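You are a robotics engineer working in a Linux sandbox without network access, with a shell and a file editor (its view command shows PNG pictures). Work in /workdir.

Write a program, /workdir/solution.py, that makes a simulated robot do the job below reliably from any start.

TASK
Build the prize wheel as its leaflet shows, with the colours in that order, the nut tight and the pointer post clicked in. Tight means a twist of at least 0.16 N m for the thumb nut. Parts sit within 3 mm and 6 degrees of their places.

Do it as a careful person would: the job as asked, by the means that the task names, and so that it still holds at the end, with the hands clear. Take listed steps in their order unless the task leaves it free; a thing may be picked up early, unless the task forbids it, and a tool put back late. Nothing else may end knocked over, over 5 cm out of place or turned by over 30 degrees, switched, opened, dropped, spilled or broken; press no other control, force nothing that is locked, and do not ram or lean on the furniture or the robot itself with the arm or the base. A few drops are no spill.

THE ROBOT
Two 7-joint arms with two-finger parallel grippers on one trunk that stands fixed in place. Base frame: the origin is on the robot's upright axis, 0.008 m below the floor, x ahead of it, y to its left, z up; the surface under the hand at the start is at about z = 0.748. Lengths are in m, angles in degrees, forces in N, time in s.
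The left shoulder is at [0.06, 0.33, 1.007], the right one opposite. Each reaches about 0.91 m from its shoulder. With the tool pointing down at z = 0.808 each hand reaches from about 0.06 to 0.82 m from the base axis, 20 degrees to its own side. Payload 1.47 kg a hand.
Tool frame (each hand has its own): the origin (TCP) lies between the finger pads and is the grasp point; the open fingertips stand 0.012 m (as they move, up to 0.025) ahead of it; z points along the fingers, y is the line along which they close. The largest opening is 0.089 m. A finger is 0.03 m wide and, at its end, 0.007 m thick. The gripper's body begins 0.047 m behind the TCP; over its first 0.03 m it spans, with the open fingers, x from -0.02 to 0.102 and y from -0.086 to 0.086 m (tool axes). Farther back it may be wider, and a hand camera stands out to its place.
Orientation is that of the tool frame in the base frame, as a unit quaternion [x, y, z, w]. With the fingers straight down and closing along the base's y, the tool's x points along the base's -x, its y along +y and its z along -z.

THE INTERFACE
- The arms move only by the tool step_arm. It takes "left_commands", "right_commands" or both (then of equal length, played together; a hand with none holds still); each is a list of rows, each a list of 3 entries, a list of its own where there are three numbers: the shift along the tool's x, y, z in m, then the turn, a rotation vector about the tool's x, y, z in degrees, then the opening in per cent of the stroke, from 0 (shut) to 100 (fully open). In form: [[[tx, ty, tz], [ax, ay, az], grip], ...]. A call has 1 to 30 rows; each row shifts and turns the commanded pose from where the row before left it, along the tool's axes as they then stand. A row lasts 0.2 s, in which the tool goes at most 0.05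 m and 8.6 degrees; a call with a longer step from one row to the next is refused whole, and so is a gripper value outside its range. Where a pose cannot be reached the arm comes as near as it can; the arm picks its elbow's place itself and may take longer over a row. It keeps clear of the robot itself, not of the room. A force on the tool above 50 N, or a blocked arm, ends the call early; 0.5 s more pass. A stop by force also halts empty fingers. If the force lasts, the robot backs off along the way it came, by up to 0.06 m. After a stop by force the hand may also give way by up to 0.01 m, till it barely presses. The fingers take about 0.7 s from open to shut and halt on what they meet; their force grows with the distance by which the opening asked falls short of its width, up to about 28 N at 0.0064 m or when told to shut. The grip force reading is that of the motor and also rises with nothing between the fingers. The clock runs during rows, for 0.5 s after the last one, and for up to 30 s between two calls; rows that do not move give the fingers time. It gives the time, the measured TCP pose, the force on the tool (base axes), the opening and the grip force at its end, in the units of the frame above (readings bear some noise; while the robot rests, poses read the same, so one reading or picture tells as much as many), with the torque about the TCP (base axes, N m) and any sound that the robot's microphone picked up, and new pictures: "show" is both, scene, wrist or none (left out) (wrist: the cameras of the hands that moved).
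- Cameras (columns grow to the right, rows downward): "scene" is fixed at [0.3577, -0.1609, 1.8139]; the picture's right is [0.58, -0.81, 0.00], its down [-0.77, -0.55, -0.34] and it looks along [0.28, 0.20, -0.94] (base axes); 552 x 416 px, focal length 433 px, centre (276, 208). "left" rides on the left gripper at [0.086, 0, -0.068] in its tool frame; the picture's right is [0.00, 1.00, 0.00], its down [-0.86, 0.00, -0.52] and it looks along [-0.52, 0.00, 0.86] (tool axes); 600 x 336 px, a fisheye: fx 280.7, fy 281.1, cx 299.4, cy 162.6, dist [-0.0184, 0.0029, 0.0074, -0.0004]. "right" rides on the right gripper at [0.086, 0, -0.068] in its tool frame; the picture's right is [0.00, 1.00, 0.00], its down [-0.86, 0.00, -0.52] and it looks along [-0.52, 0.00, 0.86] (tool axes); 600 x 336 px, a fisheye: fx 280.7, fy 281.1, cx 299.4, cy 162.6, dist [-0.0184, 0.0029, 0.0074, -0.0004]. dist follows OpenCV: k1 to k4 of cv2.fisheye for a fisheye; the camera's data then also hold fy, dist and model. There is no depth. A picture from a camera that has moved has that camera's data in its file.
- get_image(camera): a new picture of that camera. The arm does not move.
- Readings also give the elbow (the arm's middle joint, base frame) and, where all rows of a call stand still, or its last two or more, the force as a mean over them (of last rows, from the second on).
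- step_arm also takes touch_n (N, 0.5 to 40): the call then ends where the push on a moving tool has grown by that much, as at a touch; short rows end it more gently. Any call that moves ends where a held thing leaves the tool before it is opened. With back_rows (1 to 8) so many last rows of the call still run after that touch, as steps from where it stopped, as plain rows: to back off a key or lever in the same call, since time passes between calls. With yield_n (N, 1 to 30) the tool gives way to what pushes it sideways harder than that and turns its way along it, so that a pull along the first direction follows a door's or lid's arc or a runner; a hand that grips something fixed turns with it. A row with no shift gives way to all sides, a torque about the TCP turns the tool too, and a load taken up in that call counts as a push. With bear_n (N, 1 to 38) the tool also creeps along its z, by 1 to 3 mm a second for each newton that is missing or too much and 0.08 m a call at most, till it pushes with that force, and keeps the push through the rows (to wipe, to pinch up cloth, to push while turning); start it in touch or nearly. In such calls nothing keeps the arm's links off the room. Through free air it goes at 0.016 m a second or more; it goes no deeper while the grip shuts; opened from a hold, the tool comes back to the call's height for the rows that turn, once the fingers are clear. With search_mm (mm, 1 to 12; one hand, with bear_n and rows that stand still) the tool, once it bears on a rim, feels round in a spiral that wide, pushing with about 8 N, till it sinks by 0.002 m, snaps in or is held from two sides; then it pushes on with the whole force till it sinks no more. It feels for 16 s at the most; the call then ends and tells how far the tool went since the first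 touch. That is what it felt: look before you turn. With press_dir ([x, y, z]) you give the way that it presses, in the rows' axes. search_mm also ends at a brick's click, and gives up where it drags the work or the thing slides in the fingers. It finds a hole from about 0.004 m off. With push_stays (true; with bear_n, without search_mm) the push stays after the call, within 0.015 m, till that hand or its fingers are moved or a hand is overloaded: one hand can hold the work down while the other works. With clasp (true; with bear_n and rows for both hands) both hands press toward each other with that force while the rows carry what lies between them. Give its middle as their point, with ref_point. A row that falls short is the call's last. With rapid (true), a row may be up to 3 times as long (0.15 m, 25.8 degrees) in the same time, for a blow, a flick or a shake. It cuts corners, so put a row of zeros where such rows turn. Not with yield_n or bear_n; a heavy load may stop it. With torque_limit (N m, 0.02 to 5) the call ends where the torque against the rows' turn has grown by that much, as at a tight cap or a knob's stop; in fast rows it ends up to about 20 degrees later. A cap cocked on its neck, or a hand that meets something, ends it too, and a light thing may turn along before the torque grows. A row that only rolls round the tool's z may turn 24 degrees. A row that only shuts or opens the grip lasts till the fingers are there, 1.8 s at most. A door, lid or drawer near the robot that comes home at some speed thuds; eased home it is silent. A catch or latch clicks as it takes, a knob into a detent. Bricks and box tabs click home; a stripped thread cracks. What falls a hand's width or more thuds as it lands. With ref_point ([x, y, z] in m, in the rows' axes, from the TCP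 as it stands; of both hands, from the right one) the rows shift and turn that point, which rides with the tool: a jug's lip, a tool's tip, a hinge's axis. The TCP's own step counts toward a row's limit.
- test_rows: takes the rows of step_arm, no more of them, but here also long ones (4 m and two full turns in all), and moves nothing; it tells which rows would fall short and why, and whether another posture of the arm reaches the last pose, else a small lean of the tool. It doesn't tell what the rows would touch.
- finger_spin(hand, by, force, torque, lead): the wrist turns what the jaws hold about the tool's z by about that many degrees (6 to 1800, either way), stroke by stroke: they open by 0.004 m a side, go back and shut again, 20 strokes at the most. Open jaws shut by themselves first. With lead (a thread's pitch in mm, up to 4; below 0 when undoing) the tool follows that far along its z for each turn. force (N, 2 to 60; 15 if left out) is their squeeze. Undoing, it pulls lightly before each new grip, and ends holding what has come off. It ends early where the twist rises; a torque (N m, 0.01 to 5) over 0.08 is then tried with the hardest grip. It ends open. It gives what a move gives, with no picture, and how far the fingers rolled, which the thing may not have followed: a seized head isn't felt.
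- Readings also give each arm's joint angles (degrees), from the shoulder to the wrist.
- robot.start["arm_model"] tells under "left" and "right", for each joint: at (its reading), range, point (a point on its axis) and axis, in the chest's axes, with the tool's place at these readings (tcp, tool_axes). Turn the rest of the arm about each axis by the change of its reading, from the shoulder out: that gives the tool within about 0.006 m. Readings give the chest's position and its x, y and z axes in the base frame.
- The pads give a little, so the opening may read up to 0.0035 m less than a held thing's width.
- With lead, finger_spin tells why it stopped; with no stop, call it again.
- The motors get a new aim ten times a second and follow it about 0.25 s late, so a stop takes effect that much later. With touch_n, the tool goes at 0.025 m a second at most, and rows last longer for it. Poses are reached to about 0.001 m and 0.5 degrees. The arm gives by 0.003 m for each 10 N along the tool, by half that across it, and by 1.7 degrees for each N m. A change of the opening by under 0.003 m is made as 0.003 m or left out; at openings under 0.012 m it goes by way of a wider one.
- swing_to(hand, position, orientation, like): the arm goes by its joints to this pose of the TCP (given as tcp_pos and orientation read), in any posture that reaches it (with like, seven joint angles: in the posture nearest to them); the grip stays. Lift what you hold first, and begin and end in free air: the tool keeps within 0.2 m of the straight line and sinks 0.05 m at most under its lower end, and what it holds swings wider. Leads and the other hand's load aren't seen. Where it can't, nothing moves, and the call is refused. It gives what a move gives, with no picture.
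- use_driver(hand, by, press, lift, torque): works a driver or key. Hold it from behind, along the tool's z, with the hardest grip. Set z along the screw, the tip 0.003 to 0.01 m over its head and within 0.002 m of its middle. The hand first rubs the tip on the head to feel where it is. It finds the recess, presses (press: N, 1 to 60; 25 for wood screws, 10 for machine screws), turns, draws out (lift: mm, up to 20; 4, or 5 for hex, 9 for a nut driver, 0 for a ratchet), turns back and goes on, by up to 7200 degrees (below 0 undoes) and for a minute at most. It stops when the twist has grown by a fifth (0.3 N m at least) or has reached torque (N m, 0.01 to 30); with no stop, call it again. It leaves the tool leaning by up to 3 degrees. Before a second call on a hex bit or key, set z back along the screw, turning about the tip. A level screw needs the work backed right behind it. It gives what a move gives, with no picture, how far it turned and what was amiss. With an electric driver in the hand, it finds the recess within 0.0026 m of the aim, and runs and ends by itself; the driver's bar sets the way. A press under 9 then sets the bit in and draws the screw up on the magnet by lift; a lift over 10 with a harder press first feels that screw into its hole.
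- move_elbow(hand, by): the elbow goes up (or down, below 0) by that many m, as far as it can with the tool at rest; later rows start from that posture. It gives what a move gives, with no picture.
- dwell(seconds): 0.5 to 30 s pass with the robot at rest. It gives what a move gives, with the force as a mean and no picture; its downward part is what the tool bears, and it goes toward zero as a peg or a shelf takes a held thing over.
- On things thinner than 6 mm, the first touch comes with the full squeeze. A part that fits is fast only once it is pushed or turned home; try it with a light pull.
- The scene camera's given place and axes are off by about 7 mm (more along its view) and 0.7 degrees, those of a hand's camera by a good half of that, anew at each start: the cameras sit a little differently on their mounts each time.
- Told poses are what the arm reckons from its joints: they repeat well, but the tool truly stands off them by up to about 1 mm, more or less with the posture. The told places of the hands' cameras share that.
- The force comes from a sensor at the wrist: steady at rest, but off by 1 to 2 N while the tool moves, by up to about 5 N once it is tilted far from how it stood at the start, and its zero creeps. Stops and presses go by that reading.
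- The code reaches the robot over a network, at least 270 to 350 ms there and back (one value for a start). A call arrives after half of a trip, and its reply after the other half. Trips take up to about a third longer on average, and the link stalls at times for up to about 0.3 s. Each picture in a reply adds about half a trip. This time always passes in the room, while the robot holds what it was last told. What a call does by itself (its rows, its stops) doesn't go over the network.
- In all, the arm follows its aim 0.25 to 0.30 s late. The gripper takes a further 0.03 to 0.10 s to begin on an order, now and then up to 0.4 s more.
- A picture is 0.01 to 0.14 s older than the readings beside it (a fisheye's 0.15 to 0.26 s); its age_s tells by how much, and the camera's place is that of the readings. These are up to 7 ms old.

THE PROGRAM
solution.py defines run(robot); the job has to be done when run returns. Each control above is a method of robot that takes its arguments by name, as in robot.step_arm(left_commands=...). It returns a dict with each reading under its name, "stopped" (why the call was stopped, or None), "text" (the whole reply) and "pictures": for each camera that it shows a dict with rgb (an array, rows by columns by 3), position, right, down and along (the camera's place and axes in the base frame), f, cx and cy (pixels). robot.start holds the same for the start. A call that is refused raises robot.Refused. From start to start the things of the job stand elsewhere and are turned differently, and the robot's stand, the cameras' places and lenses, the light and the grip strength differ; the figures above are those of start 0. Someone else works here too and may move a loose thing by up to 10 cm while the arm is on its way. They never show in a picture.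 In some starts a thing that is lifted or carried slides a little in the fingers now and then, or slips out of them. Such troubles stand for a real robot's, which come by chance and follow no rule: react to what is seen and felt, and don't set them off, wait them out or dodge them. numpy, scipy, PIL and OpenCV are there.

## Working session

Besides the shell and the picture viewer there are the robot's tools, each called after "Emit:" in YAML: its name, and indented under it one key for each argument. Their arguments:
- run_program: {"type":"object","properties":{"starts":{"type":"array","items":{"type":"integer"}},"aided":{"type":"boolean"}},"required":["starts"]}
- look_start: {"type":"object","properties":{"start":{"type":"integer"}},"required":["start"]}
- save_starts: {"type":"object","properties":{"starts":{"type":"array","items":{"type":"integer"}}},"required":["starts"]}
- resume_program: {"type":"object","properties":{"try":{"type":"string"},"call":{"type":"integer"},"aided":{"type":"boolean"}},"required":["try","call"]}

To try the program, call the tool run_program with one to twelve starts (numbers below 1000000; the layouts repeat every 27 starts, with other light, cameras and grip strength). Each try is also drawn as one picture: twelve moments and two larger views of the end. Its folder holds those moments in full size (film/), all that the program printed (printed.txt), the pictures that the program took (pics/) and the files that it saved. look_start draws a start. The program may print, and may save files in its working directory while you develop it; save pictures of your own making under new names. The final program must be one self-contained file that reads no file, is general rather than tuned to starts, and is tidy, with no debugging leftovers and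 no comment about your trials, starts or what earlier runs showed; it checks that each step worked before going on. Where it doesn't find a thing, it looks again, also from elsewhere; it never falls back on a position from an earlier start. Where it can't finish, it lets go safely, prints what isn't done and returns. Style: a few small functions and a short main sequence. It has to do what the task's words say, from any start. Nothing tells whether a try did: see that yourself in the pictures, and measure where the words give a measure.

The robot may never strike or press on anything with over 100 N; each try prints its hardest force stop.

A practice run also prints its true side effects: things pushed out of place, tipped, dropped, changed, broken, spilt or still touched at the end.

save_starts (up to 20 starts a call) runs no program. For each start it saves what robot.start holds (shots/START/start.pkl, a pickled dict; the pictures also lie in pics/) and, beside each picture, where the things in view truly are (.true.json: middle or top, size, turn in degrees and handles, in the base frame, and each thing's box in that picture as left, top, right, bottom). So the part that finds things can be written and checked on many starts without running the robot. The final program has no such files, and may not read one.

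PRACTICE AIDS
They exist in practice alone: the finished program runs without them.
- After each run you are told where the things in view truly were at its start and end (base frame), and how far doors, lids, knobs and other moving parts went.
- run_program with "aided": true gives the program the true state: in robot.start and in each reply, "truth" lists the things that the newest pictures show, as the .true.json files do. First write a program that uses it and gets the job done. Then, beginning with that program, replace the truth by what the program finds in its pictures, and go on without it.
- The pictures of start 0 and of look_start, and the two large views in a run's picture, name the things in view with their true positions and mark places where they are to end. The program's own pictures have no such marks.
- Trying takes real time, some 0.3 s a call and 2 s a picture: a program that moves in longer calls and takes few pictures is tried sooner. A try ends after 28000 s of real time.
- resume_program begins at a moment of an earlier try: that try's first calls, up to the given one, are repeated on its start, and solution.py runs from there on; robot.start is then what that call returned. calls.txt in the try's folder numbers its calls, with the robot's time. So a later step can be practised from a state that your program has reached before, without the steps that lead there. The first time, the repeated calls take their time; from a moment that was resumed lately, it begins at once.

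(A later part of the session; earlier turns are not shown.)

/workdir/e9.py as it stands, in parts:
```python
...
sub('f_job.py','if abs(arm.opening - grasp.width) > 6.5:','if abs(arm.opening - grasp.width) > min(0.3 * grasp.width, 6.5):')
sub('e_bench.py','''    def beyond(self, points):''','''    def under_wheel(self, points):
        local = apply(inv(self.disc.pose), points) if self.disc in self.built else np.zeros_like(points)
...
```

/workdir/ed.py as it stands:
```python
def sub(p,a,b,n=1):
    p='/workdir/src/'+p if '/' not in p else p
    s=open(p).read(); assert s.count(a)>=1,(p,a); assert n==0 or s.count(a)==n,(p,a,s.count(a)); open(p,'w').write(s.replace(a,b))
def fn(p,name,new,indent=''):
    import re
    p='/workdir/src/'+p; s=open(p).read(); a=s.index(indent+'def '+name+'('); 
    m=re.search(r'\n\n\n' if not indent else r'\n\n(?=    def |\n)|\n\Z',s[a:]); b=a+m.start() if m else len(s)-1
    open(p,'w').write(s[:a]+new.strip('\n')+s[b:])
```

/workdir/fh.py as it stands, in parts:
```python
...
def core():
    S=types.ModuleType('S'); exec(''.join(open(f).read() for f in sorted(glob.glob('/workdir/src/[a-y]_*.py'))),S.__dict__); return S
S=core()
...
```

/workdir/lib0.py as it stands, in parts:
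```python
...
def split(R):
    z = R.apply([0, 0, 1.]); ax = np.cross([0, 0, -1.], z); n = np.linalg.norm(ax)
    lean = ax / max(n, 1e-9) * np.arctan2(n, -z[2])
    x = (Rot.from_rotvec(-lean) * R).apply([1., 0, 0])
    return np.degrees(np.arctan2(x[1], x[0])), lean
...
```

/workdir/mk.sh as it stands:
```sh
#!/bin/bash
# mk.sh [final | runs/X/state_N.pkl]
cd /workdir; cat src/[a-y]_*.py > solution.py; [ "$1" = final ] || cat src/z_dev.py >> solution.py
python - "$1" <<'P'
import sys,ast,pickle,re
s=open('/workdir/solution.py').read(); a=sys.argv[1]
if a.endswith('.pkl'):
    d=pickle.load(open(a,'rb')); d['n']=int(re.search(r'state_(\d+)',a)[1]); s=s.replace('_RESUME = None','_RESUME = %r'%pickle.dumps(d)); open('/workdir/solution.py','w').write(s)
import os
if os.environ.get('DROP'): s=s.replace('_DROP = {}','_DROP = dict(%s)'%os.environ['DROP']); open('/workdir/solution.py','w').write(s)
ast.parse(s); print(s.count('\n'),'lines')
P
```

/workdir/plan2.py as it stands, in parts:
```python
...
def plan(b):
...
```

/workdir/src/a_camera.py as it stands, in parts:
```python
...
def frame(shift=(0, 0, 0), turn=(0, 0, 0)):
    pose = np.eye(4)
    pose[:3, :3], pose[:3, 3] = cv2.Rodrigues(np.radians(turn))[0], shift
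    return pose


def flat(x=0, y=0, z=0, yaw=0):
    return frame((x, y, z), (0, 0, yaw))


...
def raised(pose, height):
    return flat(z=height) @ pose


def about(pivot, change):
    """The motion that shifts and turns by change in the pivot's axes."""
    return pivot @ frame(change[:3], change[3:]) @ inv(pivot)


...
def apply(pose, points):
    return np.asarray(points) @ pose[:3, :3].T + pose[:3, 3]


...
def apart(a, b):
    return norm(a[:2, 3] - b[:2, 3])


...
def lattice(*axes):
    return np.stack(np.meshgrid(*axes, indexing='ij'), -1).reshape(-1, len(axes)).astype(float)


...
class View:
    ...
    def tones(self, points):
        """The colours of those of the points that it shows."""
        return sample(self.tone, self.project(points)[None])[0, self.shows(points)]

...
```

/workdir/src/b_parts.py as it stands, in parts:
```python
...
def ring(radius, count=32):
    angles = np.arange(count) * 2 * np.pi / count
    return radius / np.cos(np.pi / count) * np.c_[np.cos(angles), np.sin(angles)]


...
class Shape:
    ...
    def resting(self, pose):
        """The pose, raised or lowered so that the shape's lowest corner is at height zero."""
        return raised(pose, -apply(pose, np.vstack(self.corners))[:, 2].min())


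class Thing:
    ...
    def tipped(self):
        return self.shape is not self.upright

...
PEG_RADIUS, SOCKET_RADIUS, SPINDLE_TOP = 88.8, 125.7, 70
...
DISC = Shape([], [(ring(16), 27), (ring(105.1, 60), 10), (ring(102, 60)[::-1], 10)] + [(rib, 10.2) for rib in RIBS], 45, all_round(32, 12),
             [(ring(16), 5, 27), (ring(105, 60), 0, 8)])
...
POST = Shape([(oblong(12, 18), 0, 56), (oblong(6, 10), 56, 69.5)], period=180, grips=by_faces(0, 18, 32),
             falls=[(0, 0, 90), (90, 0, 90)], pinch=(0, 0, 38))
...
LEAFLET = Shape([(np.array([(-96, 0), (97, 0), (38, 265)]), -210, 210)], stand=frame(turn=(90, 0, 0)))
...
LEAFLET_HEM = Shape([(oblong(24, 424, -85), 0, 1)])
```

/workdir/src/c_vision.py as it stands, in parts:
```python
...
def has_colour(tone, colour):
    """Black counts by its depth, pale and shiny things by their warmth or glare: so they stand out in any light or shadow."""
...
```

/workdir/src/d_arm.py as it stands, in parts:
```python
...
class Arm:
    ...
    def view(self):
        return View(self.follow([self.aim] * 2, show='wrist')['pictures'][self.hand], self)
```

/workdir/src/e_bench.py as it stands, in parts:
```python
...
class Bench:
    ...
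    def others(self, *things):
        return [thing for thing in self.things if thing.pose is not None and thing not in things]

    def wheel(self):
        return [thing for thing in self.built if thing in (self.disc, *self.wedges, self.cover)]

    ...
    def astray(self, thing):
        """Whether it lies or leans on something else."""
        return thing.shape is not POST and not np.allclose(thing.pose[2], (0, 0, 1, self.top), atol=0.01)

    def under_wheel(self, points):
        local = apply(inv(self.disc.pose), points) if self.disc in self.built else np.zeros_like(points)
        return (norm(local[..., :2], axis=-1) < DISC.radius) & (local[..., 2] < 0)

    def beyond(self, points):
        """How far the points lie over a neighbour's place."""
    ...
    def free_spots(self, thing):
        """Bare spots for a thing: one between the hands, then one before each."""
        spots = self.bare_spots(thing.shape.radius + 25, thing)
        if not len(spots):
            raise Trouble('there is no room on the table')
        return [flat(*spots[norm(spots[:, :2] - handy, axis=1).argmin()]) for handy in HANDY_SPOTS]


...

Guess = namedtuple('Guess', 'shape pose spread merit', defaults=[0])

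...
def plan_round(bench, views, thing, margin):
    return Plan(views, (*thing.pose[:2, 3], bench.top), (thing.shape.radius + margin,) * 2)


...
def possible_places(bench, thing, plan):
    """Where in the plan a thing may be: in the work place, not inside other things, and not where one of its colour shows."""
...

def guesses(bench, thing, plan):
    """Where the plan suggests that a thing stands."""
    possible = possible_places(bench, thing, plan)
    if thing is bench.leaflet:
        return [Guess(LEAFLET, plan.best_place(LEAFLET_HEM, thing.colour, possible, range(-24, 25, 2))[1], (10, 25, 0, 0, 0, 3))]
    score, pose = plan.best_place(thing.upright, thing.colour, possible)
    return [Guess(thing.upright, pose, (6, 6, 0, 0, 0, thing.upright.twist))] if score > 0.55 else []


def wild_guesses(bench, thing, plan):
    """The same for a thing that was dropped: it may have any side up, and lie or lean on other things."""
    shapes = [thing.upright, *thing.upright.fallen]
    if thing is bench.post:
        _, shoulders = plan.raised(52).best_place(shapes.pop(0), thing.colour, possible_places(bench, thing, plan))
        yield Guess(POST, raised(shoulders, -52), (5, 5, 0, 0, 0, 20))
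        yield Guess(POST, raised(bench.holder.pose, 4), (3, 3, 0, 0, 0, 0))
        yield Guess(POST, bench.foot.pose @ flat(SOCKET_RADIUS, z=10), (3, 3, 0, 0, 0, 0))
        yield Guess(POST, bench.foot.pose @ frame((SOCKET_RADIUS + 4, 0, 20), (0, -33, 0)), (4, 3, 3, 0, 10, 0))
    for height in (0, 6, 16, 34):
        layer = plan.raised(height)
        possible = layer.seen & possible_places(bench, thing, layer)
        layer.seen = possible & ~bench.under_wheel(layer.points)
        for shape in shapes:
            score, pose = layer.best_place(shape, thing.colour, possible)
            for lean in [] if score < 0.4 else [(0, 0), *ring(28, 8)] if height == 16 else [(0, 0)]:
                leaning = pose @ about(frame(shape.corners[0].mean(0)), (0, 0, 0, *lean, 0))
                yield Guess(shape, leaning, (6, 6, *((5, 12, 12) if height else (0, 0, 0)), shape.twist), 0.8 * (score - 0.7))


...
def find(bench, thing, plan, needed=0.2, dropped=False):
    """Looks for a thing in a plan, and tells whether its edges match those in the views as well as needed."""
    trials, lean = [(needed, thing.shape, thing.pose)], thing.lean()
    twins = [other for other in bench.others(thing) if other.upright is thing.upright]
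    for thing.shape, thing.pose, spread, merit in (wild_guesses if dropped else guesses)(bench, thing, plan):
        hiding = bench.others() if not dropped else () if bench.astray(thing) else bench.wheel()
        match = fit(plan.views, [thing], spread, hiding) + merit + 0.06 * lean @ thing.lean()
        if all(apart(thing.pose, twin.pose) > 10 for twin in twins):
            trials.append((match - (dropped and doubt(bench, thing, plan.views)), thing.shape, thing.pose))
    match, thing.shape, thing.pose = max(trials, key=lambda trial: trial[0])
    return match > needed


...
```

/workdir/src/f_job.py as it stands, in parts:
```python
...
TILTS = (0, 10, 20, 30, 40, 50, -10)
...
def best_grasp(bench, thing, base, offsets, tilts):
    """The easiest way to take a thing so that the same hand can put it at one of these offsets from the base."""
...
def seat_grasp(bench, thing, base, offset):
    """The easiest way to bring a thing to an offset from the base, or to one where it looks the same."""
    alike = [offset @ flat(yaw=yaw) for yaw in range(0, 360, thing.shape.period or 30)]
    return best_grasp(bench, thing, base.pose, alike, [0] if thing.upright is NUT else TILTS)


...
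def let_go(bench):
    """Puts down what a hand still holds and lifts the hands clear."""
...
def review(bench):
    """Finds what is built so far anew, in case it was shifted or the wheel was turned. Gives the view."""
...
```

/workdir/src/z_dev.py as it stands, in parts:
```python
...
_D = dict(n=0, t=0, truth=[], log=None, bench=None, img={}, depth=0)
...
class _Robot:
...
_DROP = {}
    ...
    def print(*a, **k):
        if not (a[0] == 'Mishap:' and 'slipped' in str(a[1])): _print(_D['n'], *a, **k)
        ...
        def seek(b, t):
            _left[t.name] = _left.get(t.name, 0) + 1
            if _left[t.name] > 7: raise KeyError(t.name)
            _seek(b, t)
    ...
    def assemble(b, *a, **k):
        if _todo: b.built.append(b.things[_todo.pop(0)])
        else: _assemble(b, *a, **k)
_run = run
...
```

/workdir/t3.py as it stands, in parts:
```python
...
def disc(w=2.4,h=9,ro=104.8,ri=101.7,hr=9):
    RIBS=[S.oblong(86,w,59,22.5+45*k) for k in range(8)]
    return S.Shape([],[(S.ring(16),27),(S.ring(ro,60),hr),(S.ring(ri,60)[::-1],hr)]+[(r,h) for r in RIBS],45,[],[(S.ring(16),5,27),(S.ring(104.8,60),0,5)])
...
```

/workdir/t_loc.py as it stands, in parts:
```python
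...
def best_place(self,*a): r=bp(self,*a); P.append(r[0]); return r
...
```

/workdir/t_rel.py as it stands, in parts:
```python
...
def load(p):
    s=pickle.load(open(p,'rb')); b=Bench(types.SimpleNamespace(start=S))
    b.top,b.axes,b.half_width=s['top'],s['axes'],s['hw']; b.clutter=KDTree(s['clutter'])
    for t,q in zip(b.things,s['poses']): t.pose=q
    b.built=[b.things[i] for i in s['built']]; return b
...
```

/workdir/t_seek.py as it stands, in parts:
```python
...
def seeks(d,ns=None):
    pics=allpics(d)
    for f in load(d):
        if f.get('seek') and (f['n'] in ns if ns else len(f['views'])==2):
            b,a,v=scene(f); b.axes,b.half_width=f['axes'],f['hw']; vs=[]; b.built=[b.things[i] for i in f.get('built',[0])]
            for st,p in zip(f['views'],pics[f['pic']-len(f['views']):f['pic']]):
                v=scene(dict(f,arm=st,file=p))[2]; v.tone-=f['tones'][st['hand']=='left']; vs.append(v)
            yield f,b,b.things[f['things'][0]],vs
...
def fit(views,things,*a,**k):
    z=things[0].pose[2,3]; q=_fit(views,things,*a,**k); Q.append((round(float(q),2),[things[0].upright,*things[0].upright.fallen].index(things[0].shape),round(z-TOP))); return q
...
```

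```bash
cd /workdir && cat > e10.py <<'E'
from ed import *
sub('e_bench.py','''def wild_guesses(bench, thing, plan):
    """The same for a thing that was dropped: it may have any side up, and lie or lean on other things."""
    shapes = [thing.upright, *thing.upright.fallen]
    if thing is bench.post:
        _, shoulders = plan.raised(52).best_place(shapes.pop(0), thing.colour, possible_places(bench, thing, plan))
        yield Guess(POST, raised(shoulders, -52), (5, 5, 0, 0, 0, 20))
        yield Guess(POST, raised(bench.holder.pose, 4), (3, 3, 0, 0, 0, 0))
        yield Guess(POST, bench.foot.pose @ flat(SOCKET_RADIUS, z=10), (3, 3, 0, 0, 0, 0))
        yield Guess(POST, bench.foot.pose @ frame((SOCKET_RADIUS + 4, 0, 20), (0, -33, 0)), (4, 3, 3, 0, 10, 0))
''','''def post_guesses(bench, plan):
    """A post that was let go may stand on the table, in its holder or in the socket, or lean from there against the wheel."""
    socket = bench.foot.pose @ flat(SOCKET_RADIUS, z=10)
    _, shoulders = plan.raised(52).best_place(POST, bench.post.colour, possible_places(bench, bench.post, plan))
    for pose, spread in ((raised(shoulders, -52), (5, 5, 0, 0, 0, 20)), (raised(bench.holder.pose, 4), (3, 3, 0, 0, 0, 0)),
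                         (socket, (3, 3, 0, 0, 0, 0)), (socket @ frame((4, 0, 10), (0, -33, 0)), (4, 3, 3, 0, 10, 0))):
        shaft = apply(pose, lattice((-3, 0, 3), (-6, 0, 6), range(20, 57, 6)))
        steel = has_colour(np.vstack([view.tones(shaft) for view in plan.views]), bench.post.colour)
        if len(steel):
            yield Guess(POST, pose, spread, 0.3 * (steel.mean() - 1))


def wild_guesses(bench, thing, plan):
    """Where a dropped thing may be: it may have any side up, lie or lean on other things, or peep out from under the wheel."""
    shapes = thing.upright.fallen if thing is bench.post else [thing.upright, *thing.upright.fallen]
    if thing is bench.post:
        yield from post_guesses(bench, plan)
''')
sub('/workdir/fh.py',"glob.glob('/workdir/src/[a-y]_*.py')","glob.glob('/workdir/'+__import__('os').environ.get('SRC','src')+'/[a-y]_*.py')")
E
python e10.py; cat > t_reg.py <<'E'
from t_seek import *
import t_seek,os,itertools
S.fit=t_seek._fit; cv2.setNumThreads(1)
out=[]
for d in sorted(glob.glob('runs/*')):
    try: G=seeks(d); first=next(G)
    except Exception as e: continue
    seen=[]
    for f,b,t,vs in itertools.chain([first],G):
        if 'built' not in f:
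            b.built=[b.foot]+[x for x in b.things[1:] if x is not t and x.pose is not None and S.apart(x.pose,b.foot.pose)<135 and x.pose[2,3]>b.top+6]
        if b.disc not in b.built: continue
        tr=[np.array(x['centre'])*1000 for x in f['truth'] if all(w in x['name'] for w in t.name.split()) and not (t.name=='pointer' and 'post' in x['name'])]
        key=(t.name,np.round(t.pose[:2,3]/20).tolist())
        if key in seen: continue
        seen.append(key)
        best=[]; _max=max
        S.max=lambda *a,**k: (lambda r:(best.append(r) if isinstance(r,tuple) and len(r)==3 else 0,r)[1])(_max(*a,**k))
        S.find(b,t,S.plan_round(b,vs,t,200),-1,True); del S.max
        c=S.apply(t.pose,np.vstack(t.shape.corners)); c=(c.min(0)+c.max(0))/2
        out.append(dict(run=d[5:],n=f['n'],name=t.name,q=float(best[-1][0]),mid=c,shape=[t.upright,*t.upright.fallen].index(t.shape),err=min([np.linalg.norm((c-x)[:2]) for x in tr]+[999])))
    pickle.dump(out,open(f"/tmp/reg_{os.environ.get('SRC','src')}.pkl",'wb'))
print(len(out))
E
export OMP_NUM_THREADS=1 OPENBLAS_NUM_THREADS=1; (SRC=src_bak9 python t_reg.py > /tmp/r1.txt 2>&1 &) ; python t_reg.py > /tmp/r2.txt 2>&1; sleep 20; cat /tmp/r1.txt /tmp/r2.txt
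```

```text
Still running in the background as job /tmp/bash_jobs.1000/b1b9c008e379 (pid 18896).
```

```bash
cd /workdir && cat /tmp/r1.txt /tmp/r2.txt; cat > t_reg2.py <<'E'
import pickle,numpy as np,collections
A,B=(pickle.load(open(f'/tmp/reg_{s}.pkl','rb')) for s in ('src_bak9','src')); print(len(A),len(B),B[-1]['run'])
def kind(r): return 'none' if r['q']<=.35 else 'unk' if r['err']>900 else 'ok' if r['err']<(35 if 'wedge' in r['name'] else 20) else 'false'
print(collections.Counter((kind(a),kind(b)) for a,b in zip(A,B)))
for a,b in zip(A,B):
    if kind(a)!=kind(b) or (np.linalg.norm(a['mid']-b['mid'])>8 or a['shape']!=b['shape']) and kind(a)!='none':
        print(a['run'],a['n'],a['name'],'|',*[x for r in (a,b) for x in (kind(r),round(r['q'],2),r['shape'],round(r['err']),np.int32(r['mid']).tolist(),'|')])
E
python t_reg2.py
```

```text
140 140 038_start1007
Counter({('ok', 'ok'): 118, ('none', 'none'): 12, ('unk', 'unk'): 6, ('false', 'false'): 3, ('false', 'ok'): 1})
026_start3 707 post | ok 0.54 1 1 [761, 4, 755] | ok 0.44 1 4 [763, 8, 741] |
026_start9 274 yellow wedge | ok 0.68 0 7 [677, 95, 761] | ok 0.77 0 11 [677, 90, 749] |
026_start9 322 yellow wedge | ok 0.72 0 7 [669, 102, 759] | ok 0.81 0 10 [669, 97, 749] |
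028_start3 774 post | false 0.37 0 93 [748, 34, 779] | ok 0.65 2 1 [717, -52, 744] |
```

```bash
cd /workdir && cat /tmp/r1.txt /tmp/r2.txt; python t_reg2.py
```

```text
200 200 061_start637114
Counter({('ok', 'ok'): 118, ('unk', 'unk'): 49, ('none', 'none'): 28, ('false', 'false'): 3, ('false', 'ok'): 1, ('none', 'unk'): 1})
026_start3 707 post | ok 0.54 1 1 [761, 4, 755] | ok 0.44 1 4 [763, 8, 741] |
026_start9 274 yellow wedge | ok 0.68 0 7 [677, 95, 761] | ok 0.77 0 11 [677, 90, 749] |
026_start9 322 yellow wedge | ok 0.72 0 7 [669, 102, 759] | ok 0.81 0 10 [669, 97, 749] |
028_start3 774 post | false 0.37 0 93 [748, 34, 779] | ok 0.65 2 1 [717, -52, 744] |
046_start2725 585 post | none 0.35 1 999 [698, -109, 753] | unk 0.42 1 999 [698, -110, 753] |
```

```bash
cd /workdir && python - <<'E'
from ed import *
sub('/workdir/t_seek.py',"b.built=[b.things[i] for i in f.get('built',[0])]","b.built=[b.things[i] for i in f['built']] if 'built' in f else [b.foot]+[x for x in b.things[1:] if x is not b.things[f['things'][0]] and x.pose is not None and S.apart(x.pose,b.foot.pose)<135 and x.pose[2,3]>b.top+6]")
E
python t_seek.py 026_start3:707 026_start9:274:322 028_start3:774 046_start2725:585
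```

```text
026_start3 707 post 1 z 0 lean 90 yaw -98 ('true', 58, 270.0, [2, 3, -17]) [(0.52, 2, 34), (0.5, 1, 13), (0.5, 1, 6)] 8
026_start9 274 yellow wedge 0 z 0 lean 0 yaw 70 ('true', 38, 70.0, [6, -8, -21]) [(0.77, 0, 14), (0.76, 2, 30), (0.76, 2, 27)] 16
026_start9 322 yellow wedge 0 z 0 lean 0 yaw 72 ('true', 35, 72.0, [6, -8, -20]) [(0.79, 0, 14), (0.78, 2, 30), (0.78, 2, 27)] 15
028_start3 774 post 2 z 0 lean 90 yaw 47 ('true', 90, -45.0, [0, 1, 0]) [(0.75, 2, 16), (0.74, 2, 17), (0.74, 2, 6)] 7
046_start2725 585 post 1 z 0 lean 90 yaw -93 None [(0.46, 1, 20), (0.43, 1, 12), (0.43, 1, 6)] 8
```

View /workdir/v/a.png

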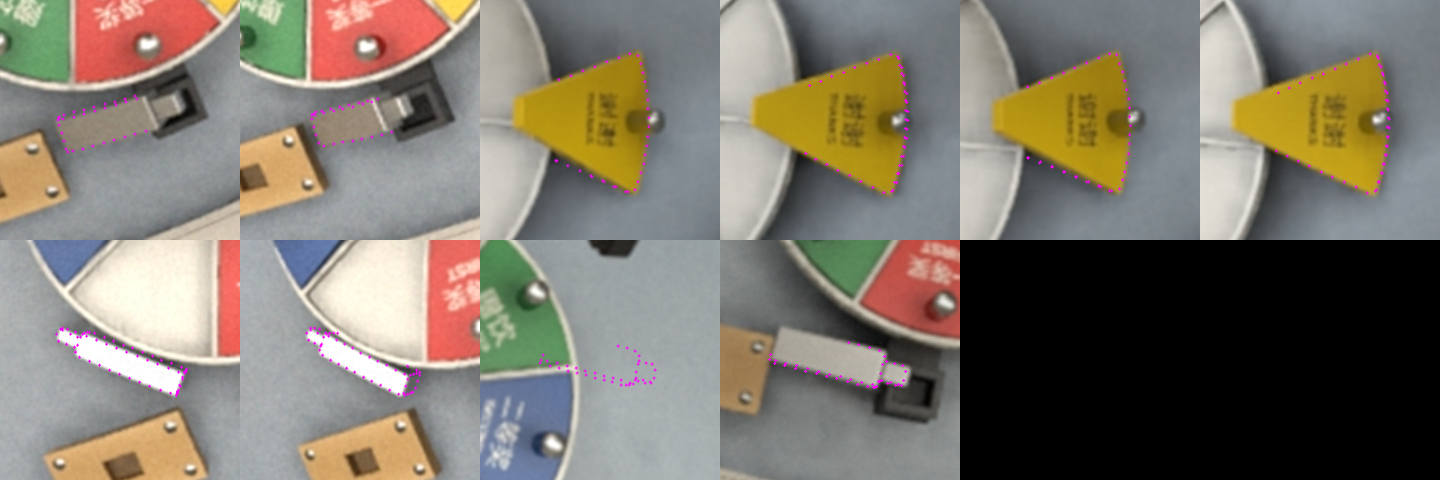

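```bash
cd /workdir && pkill -f "t_reg.py" -n; cat /tmp/r1.txt /tmp/r2.txt; cat > e11.py <<'E'
from ed import *
sub('e_bench.py','''    def under_wheel(self, points):
        local = apply(inv(self.disc.pose), points) if self.disc in self.built else np.zeros_like(points)
        return (norm(local[..., :2], axis=-1) < DISC.radius) & (local[..., 2] < 0)

''','')
sub('e_bench.py',"Guess = namedtuple('Guess', 'shape pose spread merit', defaults=[0])","Guess = namedtuple('Guess', 'shape pose spread merit hidden_by', defaults=[()])")
fn('e_bench.py','guesses','''
def guesses(bench, thing, plan):
    """Where the plan suggests that a thing stands."""
    possible = possible_places(bench, thing, plan)
    if thing is bench.leaflet:
        _, pose = plan.best_place(LEAFLET_HEM, thing.colour, possible, range(-24, 25, 2))
        return [Guess(LEAFLET, pose, (10, 25, 0, 0, 0, 3), 0, bench.others())]
    score, pose = plan.best_place(thing.upright, thing.colour, possible)
    return [Guess(thing.upright, pose, (6, 6, 0, 0, 0, thing.upright.twist), 0, bench.others())] if score > 0.55 else []
''')
fn('e_bench.py','wild_guesses','''
def wild_guesses(bench, thing, plan):
    """Where a dropped thing may be: with any side up, lying or leaning on other things, or, if small, partly under the wheel."""
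    shapes = thing.upright.fallen if thing is bench.post else [thing.upright, *thing.upright.fallen]
    if thing is bench.post:
        yield from post_guesses(bench, plan)
    for height in (0, 6, 16, 34):
        layer, roof = plan.raised(height), [] if height or thing in bench.wedges else bench.wheel()
        layer.seen = possible = layer.seen & possible_places(bench, thing, layer)
        if roof:
            layer.seen = possible & (norm(layer.points[..., :2] - bench.disc.pose[:2, 3], axis=2) > DISC.radius)
        for shape in shapes:
            score, pose = layer.best_place(shape, thing.colour, possible)
            for lean in [] if score < 0.4 else [(0, 0), *ring(28, 8)] if height == 16 else [(0, 0)]:
                leaning = pose @ about(frame(shape.corners[0].mean(0)), (0, 0, 0, *lean, 0))
                yield Guess(shape, leaning, (6, 6, *((5, 12, 12) if height else (0, 0, 0)), shape.twist), 0.8 * (score - 0.7), roof)
''')
sub('e_bench.py','''    for thing.shape, thing.pose, spread, merit in (wild_guesses if dropped else guesses)(bench, thing, plan):
        hiding = bench.others() if not dropped else () if bench.astray(thing) else bench.wheel()
        match = fit(plan.views, [thing], spread, hiding) + merit''','''    for thing.shape, thing.pose, spread, merit, hidden_by in (wild_guesses if dropped else guesses)(bench, thing, plan):
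        match = fit(plan.views, [thing], spread, hidden_by) + merit''')
E
python e11.py; python t_seek.py 026_start3:707 026_start9:274 028_start3:774 064_start2713:862:885 063_start2704:611:1197:1267 063_start2707:503:528 054_start237508:355:378 040_start2707:342; pgrep -af t_reg
```

```text
026_start3 707 post 1 z 18 lean 59 yaw -89 ('true', 58, 270.0, [0, 0, -3]) [(0.68, 1, 20), (0.56, 1, 22), (0.52, 2, 34)] 6
026_start9 274 yellow wedge 0 z 6 lean 34 yaw 70 ('true', 38, 70.0, [6, -3, -9]) [(0.77, 0, 14), (0.76, 2, 30), (0.76, 2, 27)] 10
028_start3 774 post 2 z 0 lean 90 yaw 47 ('true', 90, -45.0, [0, 1, 0]) [(0.63, 2, 0), (0.55, 1, 0), (0.51, 2, 34)] 4
064_start2713 862 post 1 z 0 lean 90 yaw 30 ('true', 90, 202.0, [1, -2, -1]) [(0.51, 1, 0), (0.43, 2, 0), (0.37, 2, 34)] 5
064_start2713 885 post 0 z 0 lean 0 yaw 113 ('true', 90, 202.0, [17, 5, 27]) [(0.34, 1, 34), (0.34, 1, 13), (0.32, 2, 21)] 5
063_start2704 611 nut 2 z 0 lean 180 yaw 0 ('true', 180, 209.0, [-1, 0, 0]) [(0.59, 2, 0), (0.53, 2, 6), (0.53, 0, 0)] 3
063_start2704 1197 post 2 z 21 lean 72 yaw 83 ('true', 72, 21.0, [-1, 0, -1]) [(0.74, 2, 22), (0.73, 2, 21), (0.72, 2, 21)] 5
063_start2704 1267 post 0 z 0 lean 0 yaw 90 ('true', 0, -90.0, [0, 0, 0]) [(0.63, 0, 0), (0.51, 2, 14), (0.47, 2, 21)] 4
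063_start2707 503 post 1 z 0 lean 90 yaw 83 ('true', 90, 83.0, [0, 0, 0]) [(0.79, 1, 17), (0.77, 1, 16), (0.77, 1, 12)] 4
063_start2707 528 post 0 z 0 lean 0 yaw -4 ('true', 0, 180.0, [0, 0, 0]) [(0.76, 1, 20), (0.75, 1, 22), (0.74, 1, 16)] 4
054_start237508 355 post 0 z 20 lean 40 yaw 2 None [(0.72, 0, 20), (0.47, 1, 12), (0.43, 1, 13)] 5
054_start237508 378 post 0 z 20 lean 41 yaw 2 None [(0.55, 0, 20), (0.38, 2, 14), (0.33, 2, 17)] 5
040_start2707 342 post 0 z 4 lean 0 yaw 4 None [(0.53, 2, 14), (0.53, 2, 12), (0.5, 2, 6)] 5
```

```bash
cd /workdir && kill 18902; python - <<'E'
from ed import *
sub('z_dev.py',"        else: _assemble(b, *a, **k)","        else:\n            if _DROP.pop('seek', 0): _D['bench'] = b; let_go(b); review(b); seek(b, a[0])\n            _assemble(b, *a, **k)")
E
ls runs/064_start2713/state*; wc -l runs/064_start2713/calls.txt; head -2 runs/064_start2713/calls.txt; grep "# 853 " runs/064_start2713/log.txt | cut -c1-60; grep -n " 21[34][0-9]\.. s" runs/064_start2713/calls.txt | head -20; DROP='nut=1,post=1,pointer=1,flip=1,skip=1,seek=1' ./mk.sh runs/063_start2713/state_311.pkl
```

```text
runs/064_start2713/state_311.pkl
runs/064_start2713/state_562.pkl
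runs/064_start2713/state_840.pkl
runs/064_start2713/state_966.pkl
1267 runs/064_start2713/calls.txt
1 1.9 s swing_to
2 4.0 s swing_to
   # 853 2134.3 step_ r 1  [761.8 -15.9 859.2] F [-0.5, 0.5,
865:865 2130.2 s step_arm
866:866 2132.4 s step_arm
867:867 2134.3 s step_arm
868:868 2135.5 s step_arm
869:869 2137.4 s step_arm
870:870 2139.1 s step_arm
871:871 2141.4 s swing_to
872:872 2142.7 s step_arm
873:873 2145.3 s swing_to
874:874 2146.6 s step_arm
875:875 2148.0 s swing_to
876:876 2149.3 s step_arm
1575 lines
```

Emit:
resume_program:
  try: "063_start2713"
  call: 325
  aided: true

```text
start 2713: the program ran to its end; ended at 1729 s after 393 calls; force stops 0; side effects: none; picture: runs/065_start2713/film.png
truly, at the start (base frame, m): spindle foot middle [0.666, -0.015, 0.78], turned -94.0 degrees; thrust bearing middle [0.46, 0.167, 0.75], turned 83.0 degrees; ribbed disc middle [0.567, -0.243, 0.759], turned -95.0 degrees; red prize wedge middle [0.696, 0.213, 0.758], turned 86.0 degrees; yellow prize wedge middle [0.59, 0.312, 0.758], turned -93.0 degrees; blue prize wedge middle [0.574, 0.161, 0.758], turned 64.0 degrees; green prize wedge middle [0.699, 0.412, 0.758], turned 143.0 degrees; red prize wedge middle [0.834, 0.308, 0.758], turned -5.0 degrees; yellow prize wedge middle [0.388, 0.285, 0.758], turned -109.0 degrees; blue prize wedge middle [0.72, 0.295, 0.758], turned -90.0 degrees; green prize wedge middle [0.47, -0.062, 0.758], turned -106.0 degrees; hub cover middle [0.702, 0.126, 0.754], turned 105.0 degrees; red pointer middle [0.783, -0.302, 0.753], turned 158.0 degrees; thumb nut middle [0.482, 0.241, 0.753], turned -76.0 degrees; pointer post middle [0.763, -0.132, 0.784], turned -94.0 degrees
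truly, at the end (base frame, m): spindle foot middle [0.666, -0.015, 0.78], turned -94.0 degrees; ribbed disc middle [0.636, -0.013, 0.785], turned -94.0 degrees; red prize wedge middle [0.697, -0.017, 0.789], turned -94.0 degrees; yellow prize wedge middle [0.682, 0.027, 0.789], turned -49.0 degrees; blue prize wedge middle [0.64, 0.047, 0.789], turned -4.0 degrees; green prize wedge middle [0.677, -0.059, 0.789], turned -139.0 degrees; red prize wedge middle [0.576, -0.009, 0.789], turned 86.0 degrees; yellow prize wedge middle [0.59, -0.054, 0.789], turned 132.0 degrees; blue prize wedge middle [0.632, -0.075, 0.789], turned 176.0 degrees; green prize wedge middle [0.596, 0.032, 0.789], turned 41.0 degrees; hub cover middle [0.636, -0.013, 0.793], turned 164.0 degrees; red pointer middle [0.742, -0.021, 0.817], turned -93.0 degrees; thumb nut middle [0.636, -0.013, 0.811], turned -117.0 degrees; pointer post middle [0.763, -0.022, 0.788], turned 86.0 degrees; blue plug middle [0.425, 0.589, 0.751], turned 176.0 degrees; red plug middle [0.513, 0.588, 0.752], turned 176.0 degrees
536 Mishap: the fingers missed the post
558 Mishap: the hand met something above the post
584 Mishap: the right arm refused: it found no way there; nothing moved
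704 calls 704 cpu 102
```

```bash
cd /workdir && python - <<'E'
from ed import *
sub('z_dev.py',"        else:\n            if _DROP.pop('seek', 0)","        elif _DROP.get('jump'): _DROP['jump'] -= 1\n        else:\n            if _DROP.pop('seek', 0)")
import pickle
d=pickle.load(open('/workdir/runs/064_start2713/state_840.pkl','rb')); d['poses'][11]=d['poses'][1].copy(); d['poses'][11][2,3]+=27; pickle.dump(d,open('/workdir/runs/064_start2713/state_841.pkl','wb'))
E
DROP='skip=1,seek=1,jump=2' ./mk.sh runs/064_start2713/state_841.pkl; grep -A3 "REFUSED" runs/065_start2713/log.txt | cut -c1-420; grep -B4 "REFUSED" runs/065_start2713/log.txt | cut -c1-200 | head -4
```

```text
1576 lines
   # 584 swing_to right REFUSED it found no way there; nothing moved {'hand': 'right', 'like': [71.7370166779574, 17.943260910817457, -31.486880466472307, 154.28679767996329, -45.0, -46.692679755271776, 64.90537685283552], 'position': [0.4336305385485322, -0.015715116018649833, 0.8695579375372349], 'orientation': [0.8356125315917521, 0.2236186860572976, 0.48468786731159297, -0.12970756174475973]}
! TROUBLE set_down right the right arm refused: it found no way there; nothing moved
> let_go 
> lift right
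   # 580 1453.6 swing r   [ 639.2 -148.6  861.2] F [-0.3, -0.1, -0.7] Tz -0.03 w 18.1 [13 35  2 84  5 64 54] 
   # 581 1455.0 swing r   [ 604.7 -127.5  869.2] F [-0.7, 0.6, -0.3] Tz -0.02 w 18.1 [ 22  25  -1 101  -3  51  53] 
   # 582 1456.4 swing r   [ 570.6 -104.9  876.3] F [-0.3, -0.1, -0.3] Tz -0.01 w 18.1 [ 37  16 -11 115 -11  38  53] 
   # 583 1458.6 swing r   [502.2 -60.3 879.5] F [-0.4, 0.1, -0.4] Tz -0.03 w 18.1 [ 77   6 -48 136 -68  11  90] 
```

Emit:
resume_program:
  try: "064_start2713"
  call: 867
  aided: true

```text
start 2713: the program ran to its end; ended at 2545 s after 183 calls; force stops 0; side effects: none; picture: runs/066_start2713/film.png
truly, at the start (base frame, m): spindle foot middle [0.666, -0.015, 0.78], turned -94.0 degrees; thrust bearing middle [0.46, 0.167, 0.75], turned 83.0 degrees; ribbed disc middle [0.567, -0.243, 0.759], turned -95.0 degrees; red prize wedge middle [0.696, 0.213, 0.758], turned 86.0 degrees; yellow prize wedge middle [0.59, 0.312, 0.758], turned -93.0 degrees; blue prize wedge middle [0.574, 0.161, 0.758], turned 64.0 degrees; green prize wedge middle [0.699, 0.412, 0.758], turned 143.0 degrees; red prize wedge middle [0.834, 0.308, 0.758], turned -5.0 degrees; yellow prize wedge middle [0.388, 0.285, 0.758], turned -109.0 degrees; blue prize wedge middle [0.72, 0.295, 0.758], turned -90.0 degrees; green prize wedge middle [0.47, -0.062, 0.758], turned -106.0 degrees; hub cover middle [0.702, 0.126, 0.754], turned 105.0 degrees; red pointer middle [0.783, -0.302, 0.753], turned 158.0 degrees; thumb nut middle [0.482, 0.241, 0.753], turned -76.0 degrees; pointer post middle [0.763, -0.132, 0.784], turned -94.0 degrees
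truly, at the end (base frame, m): spindle foot middle [0.666, -0.015, 0.78], turned -94.0 degrees; ribbed disc middle [0.636, -0.013, 0.785], turned -94.0 degrees; red prize wedge middle [0.697, -0.017, 0.789], turned -94.0 degrees; yellow prize wedge middle [0.682, 0.027, 0.789], turned -49.0 degrees; blue prize wedge middle [0.64, 0.047, 0.789], turned -4.0 degrees; green prize wedge middle [0.677, -0.059, 0.789], turned -139.0 degrees; red prize wedge middle [0.576, -0.009, 0.789], turned 86.0 degrees; yellow prize wedge middle [0.591, -0.053, 0.789], turned 131.0 degrees; blue prize wedge middle [0.632, -0.074, 0.789], turned 177.0 degrees; green prize wedge middle [0.597, 0.032, 0.789], turned 41.0 degrees; hub cover middle [0.636, -0.013, 0.807], turned -151.0 degrees; red pointer middle [0.742, -0.019, 0.817], turned -95.0 degrees; thumb nut middle [0.516, 0.011, 0.753], turned -50.0 degrees; pointer post middle [0.762, -0.021, 0.788], turned -94.0 degrees; blue plug middle [0.425, 0.589, 0.751], turned 176.0 degrees; red plug middle [0.513, 0.588, 0.752], turned 176.0 degrees
910 Mishap: the right arm refused: it found no way there; nothing moved
1024 calls 1024 cpu 33
```

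```bash
cd /workdir; awk '/^   #/{n=$2} /^DROP|TROUBLE|SKIP|FIND|^< relay|^> (drag|lead|true_up|set_down)/{print n, $0}' runs/066_start2713/log.txt | cut -c1-150 | head -20; grep -B7 "REFUSED" runs/066_start2713/log.txt | cut -c1-330; echo; sed -n '/> assemble post/,/> assemble pointer/p' runs/065_start2713/log.txt | awk '/^   #/{n=$2} /^DROP|TROUBLE|SKIP|FIND|^< relay|^> (drag|lead|true_up|set_down)/{print n, $0}' | cut -c1-150 | head -30
```

```text
 > true_up 
846 > lead_by_peg blue wedge
856 > lead_by_peg yellow wedge
871   FIND post True shape 1 [798.7 -53.8   0. ] -129 lean 0 err [ 1.7  3.2 -0.5] -179.5 tilt 90 [(0.74, 1, 6), (0.73, 1, 16), (0.73, 1, 12), (0.72, 1
871 < relay_grasp post foot 41.6 ('right', 180, 40) cpu 0.6
879 > set_down right
896   FIND post True shape 1 [457.9   0.7   0. ] 0 lean 0 err [-4.1  0.7 -0.5] 179.6 tilt 90 [(0.71, 1, 17), (0.71, 1, 16), (0.71, 1, 13), (0.71, 1, 6
896 < relay_grasp post foot 51.8 ('right', 180, -30) cpu 0.4
904 > set_down right
910 ! TROUBLE set_down right the right arm refused: it found no way there; nothing moved
911 > set_down right
926   FIND post True shape 1 [459.  -2.   0.] -112 lean 0 err [-0.   2.  -0.5] -179.3 tilt 90 [(0.73, 1, 17), (0.72, 1, 12), (0.71, 1, 20), (0.7, 1, 2
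926 < relay_grasp post foot 45.0 ('right', 180, -30) cpu 0.4
934 > set_down right
947   FIND post True shape 0 [455.5  -3.4   0. ] 58 lean 0 err [-0.5  0.6 -0.5] -1.6 tilt 0 [(0.53, 0, 0), (0.46, 2, 17), (0.41, 2, 6), (0.4, 2, 17)]
971 < relay_grasp pointer foot 8.2 ('right', 0, 10) cpu 1.9
979 > set_down right
1012 > true_up 
   # 904 2292.2 step_ r 22 {'touch_n': 7} [455.1  -1.  858.7] F [-0.8, 0.7, -0.6] Tz -0.08 w 18.1  
> set_down right
   # 905 2293.8 swing r   [452.6  -2.3 860.8] F [-0.7, 0.7, -0.3] Tz -0.05 w 18.1 [ 56  11 -12 125 -23  37 -98] 
   # 906 2295.1 swing r   [449.4  -4.4 861.4] F [-0.6, 0.6, -0.6] Tz -0.03 w 18.1 [ 43  13  -1 118  -9  46 -93] 
   # 907 2296.5 swing r   [447.1  -6.2 863.6] F [-1.0, 0.9, -0.2] Tz -0.03 w 18.1 [ 35  13   2 118   4  48 -88] 
   # 908 2297.9 swing r   [444.6  -7.5 864.9] F [-0.7, 0.5, -0.5] Tz -0.05 w 18.1 [ 21  10  14 124  17  40 -82] 
   # 909 2300.2 swing r   [438.6 -11.3 867.8] F [-0.6, 0.7, -0.5] Tz -0.1 w 18.1 [-16   5  57 140  75  12 -98] 
   # 910 swing_to right REFUSED it found no way there; nothing moved {'hand': 'right', 'like': [4.924655462410481, 6.660323142919884, 34.68000000000001, 149.89372952623017, 45.0, -14.465712746827137, -62.76472917116493], 'position': [0.4370377370560277, -0.012466337934482884, 0.8690293144422118], 'orientation': [0.81978867769948

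518 DROP post 0 5 h 52 err [ 30.1 162.9  51.5] 62.0 tilt 90
520 ! TROUBLE bring foot the post slipped out
529   FIND post True shape 1 [ 730.2 -183.     0. ] 113 lean 0 err [-0.8 -4.  -0.5] -0.6 tilt 90 [(0.72, 1, 16), (0.72, 1, 6), (0.68, 1, 13), (0.61, 1
529 < relay_grasp post foot 48.1 ('right', 0, 10) cpu 0.5
536 ! TROUBLE take_hold post the fingers missed the post
546   FIND post True shape 1 [ 730.7 -181.3    0. ] 114 lean 0 err [-0.3 -2.3 -0.5] 0.1 tilt 90 [(0.75, 1, 6), (0.74, 1, 17), (0.72, 1, 16), (0.71, 1,
546 < relay_grasp post foot 63.8 ('right', 6, 0) cpu 0.7
552 > drag_clear post
558 ! TROUBLE take_hold post the hand met something above the post
568   FIND post True shape 1 [ 705.5 -192.4    0. ] 114 lean 0 err [ 0.5 -2.4 -0.5] -0.6 tilt 90 [(0.77, 1, 16), (0.77, 1, 6), (0.75, 1, 17), (0.71, 1
568 < relay_grasp post foot 57.5 ('right', 180, -30) cpu 0.2
577 > set_down right
584 ! TROUBLE set_down right the right arm refused: it found no way there; nothing moved
585 > set_down right
603   FIND post True shape 1 [ 619.  -200.6    0. ] 156 lean 0 err [ 2.  -0.6 -0.5] -1.2 tilt 90 [(0.77, 1, 22), (0.77, 1, 12), (0.76, 1, 20), (0.76, 
603 < relay_grasp post foot 47.7 ('right', 180, -30) cpu 0.3
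611 > set_down right
626   FIND post True shape 0 [457.1  -4.6   0. ] 59 lean 0 err [-0.9  0.4 -0.5] -0.8 tilt 0 [(0.52, 0, 0), (0.42, 2, 17), (0.37, 2, 17), (0.36, 2, 21)
```

```bash
cd /workdir && python - <<'E'
import pickle,glob,re,numpy as np
s=pickle.load(open('shots/0/start.pkl','rb')); print(s['arm_model']['right']['range'])
J=[]
for f in glob.glob('runs/0[3-6]*/log.txt'):
    for l in open(f):
        m=re.search(r' swing [lr] .* w [\d.]+ \[([^\]]*)\]',l)
        if m: J.append([int(x) for x in m[1].split()])
J=np.array(J); print(len(J),J.min(0),J.max(0)); print(np.percentile(J[:,3],[90,99,99.9])); print(J[J[:,3]>135][:,[3,5]].tolist()[::max(1,(J[:,3]>135).sum()//40)])
for f in sorted(glob.glob('runs/0[2-6]*/log.txt')):
    for l in open(f):
        m=re.search(r"REFUSED (.*?) \{.*'like': \[([^\]]*)\], 'position': \[([^\]]*)\]",l)
        if m: print(f[5:-8],m[1][:25],np.int32(eval(m[2])),np.int32(np.array(eval(m[3]))*1000))
E
```

```text
[[-175.0, 175.0], [-116.0, 118.0], [-175.0, 175.0], [-3.0, 181.0], [-175.0, 175.0], [-95.0, 178.0], [-175.0, 175.0]]
20033 [ -76  -61  -99   32 -106  -64 -156] [154  70  99 168  98 114 149]
[132. 152. 163.]
[[140, 12], [138, 18], [146, 29], [142, 65], [136, 44], [146, 61], [163, 35], [143, 28], [140, 68], [141, 66], [142, 55], [139, 46], [139, 66], [136, 53], [146, 45], [136, 32], [137, 67], [136, 68], [139, 27], [162, 35], [146, 53], [148, 49], [163, 35], [138, 46], [149, -21], [152, -56], [136, 68], [136, 68], [136, 68], [140, 41], [144, 37], [145, -24], [136, 55], [137, 69], [150, 27], [138, 68], [138, 66], [136, 62], [138, 38], [142, 47], [136, -48]]
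060_start353626 it found no way there; no [115  37 -45 137   8  12  71] [361  79 861]
060_start353626 it found no way there; no [108  39 -45 138   8   7  69] [405  49 846]
060_start353626 it found no way there; no [108  39 -45 138   8   7  69] [405  49 846]
060_start353626 it found no way there; no [116  49 -45 134  12  11  73] [361  80 801]
060_start353626 it found no way there; no [116  49 -45 134  12  11  73] [361  80 801]
060_start353626 it found no way there; no [116  49 -45 134  12  11  73] [361  80 801]
060_start353626 it found no way there; no [116  50 -45 134  12  11  73] [361  80 801]
060_start353626 it found no way there; no [116  49 -45 133  11  11  73] [361  80 801]
060_start353626 it found no way there; no [116  50 -45 133  11  11  73] [361  80 801]
065_start2713 it found no way there; no [ 71  17 -31 154 -45 -46  64] [433 -15 869]
066_start2713 it found no way there; no [  4   6  34 149  45 -14 -62] [437 -12 869]
```

```bash
cd /workdir && cat > e12.py <<'E'
from ed import *
fn('f_job.py','relay_grasp','''
def relay_grasp(bench, thing, base, offset, bearable):
    """The easiest way to a free spot on the way to its seat, best the middle one.

    A tipped thing gets a quarter turn back, which needs more room from the trunk, or else it is laid ready for that.
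    """
    spots, options = bench.free_spots(thing), []
    turn, tilts, drawbacks = (90, (-30, 60), (15, 0, 0)) if thing.tipped() else (0, TILTS, (0, 10, 10))
    lies = [thing.shape.resting(flat(yaw=yaw) @ frame(turn=(0, turn, 0))) for yaw in range(0, 360, 30)]
    for spot, drawback in zip(spots, drawbacks):
        grasp = best_grasp(bench, thing, flat(), [spot @ lie for lie in lies], tilts)
        onward = seat_grasp(bench, Thing(thing.name, thing.upright, thing.colour, spot), base, offset)
        options.append((grasp.cost + min(onward.cost, 60) + drawback, grasp))
    grasp = min(options, key=lambda option: option[0])[1]
    if thing.tipped() and grasp.cost > bearable:
        return best_grasp(bench, thing, flat(), [spots[0] @ flat(yaw=yaw) for yaw in (-30, 0, 30)], TILTS)
    return grasp
''')
E
python e12.py; rm -rf src_bak9; cp -r src src_bak9; DROP='bearing=1,cover=1,nut=1,post=1,pointer=1,skip=1' ./mk.sh
```

```text
1579 lines
```

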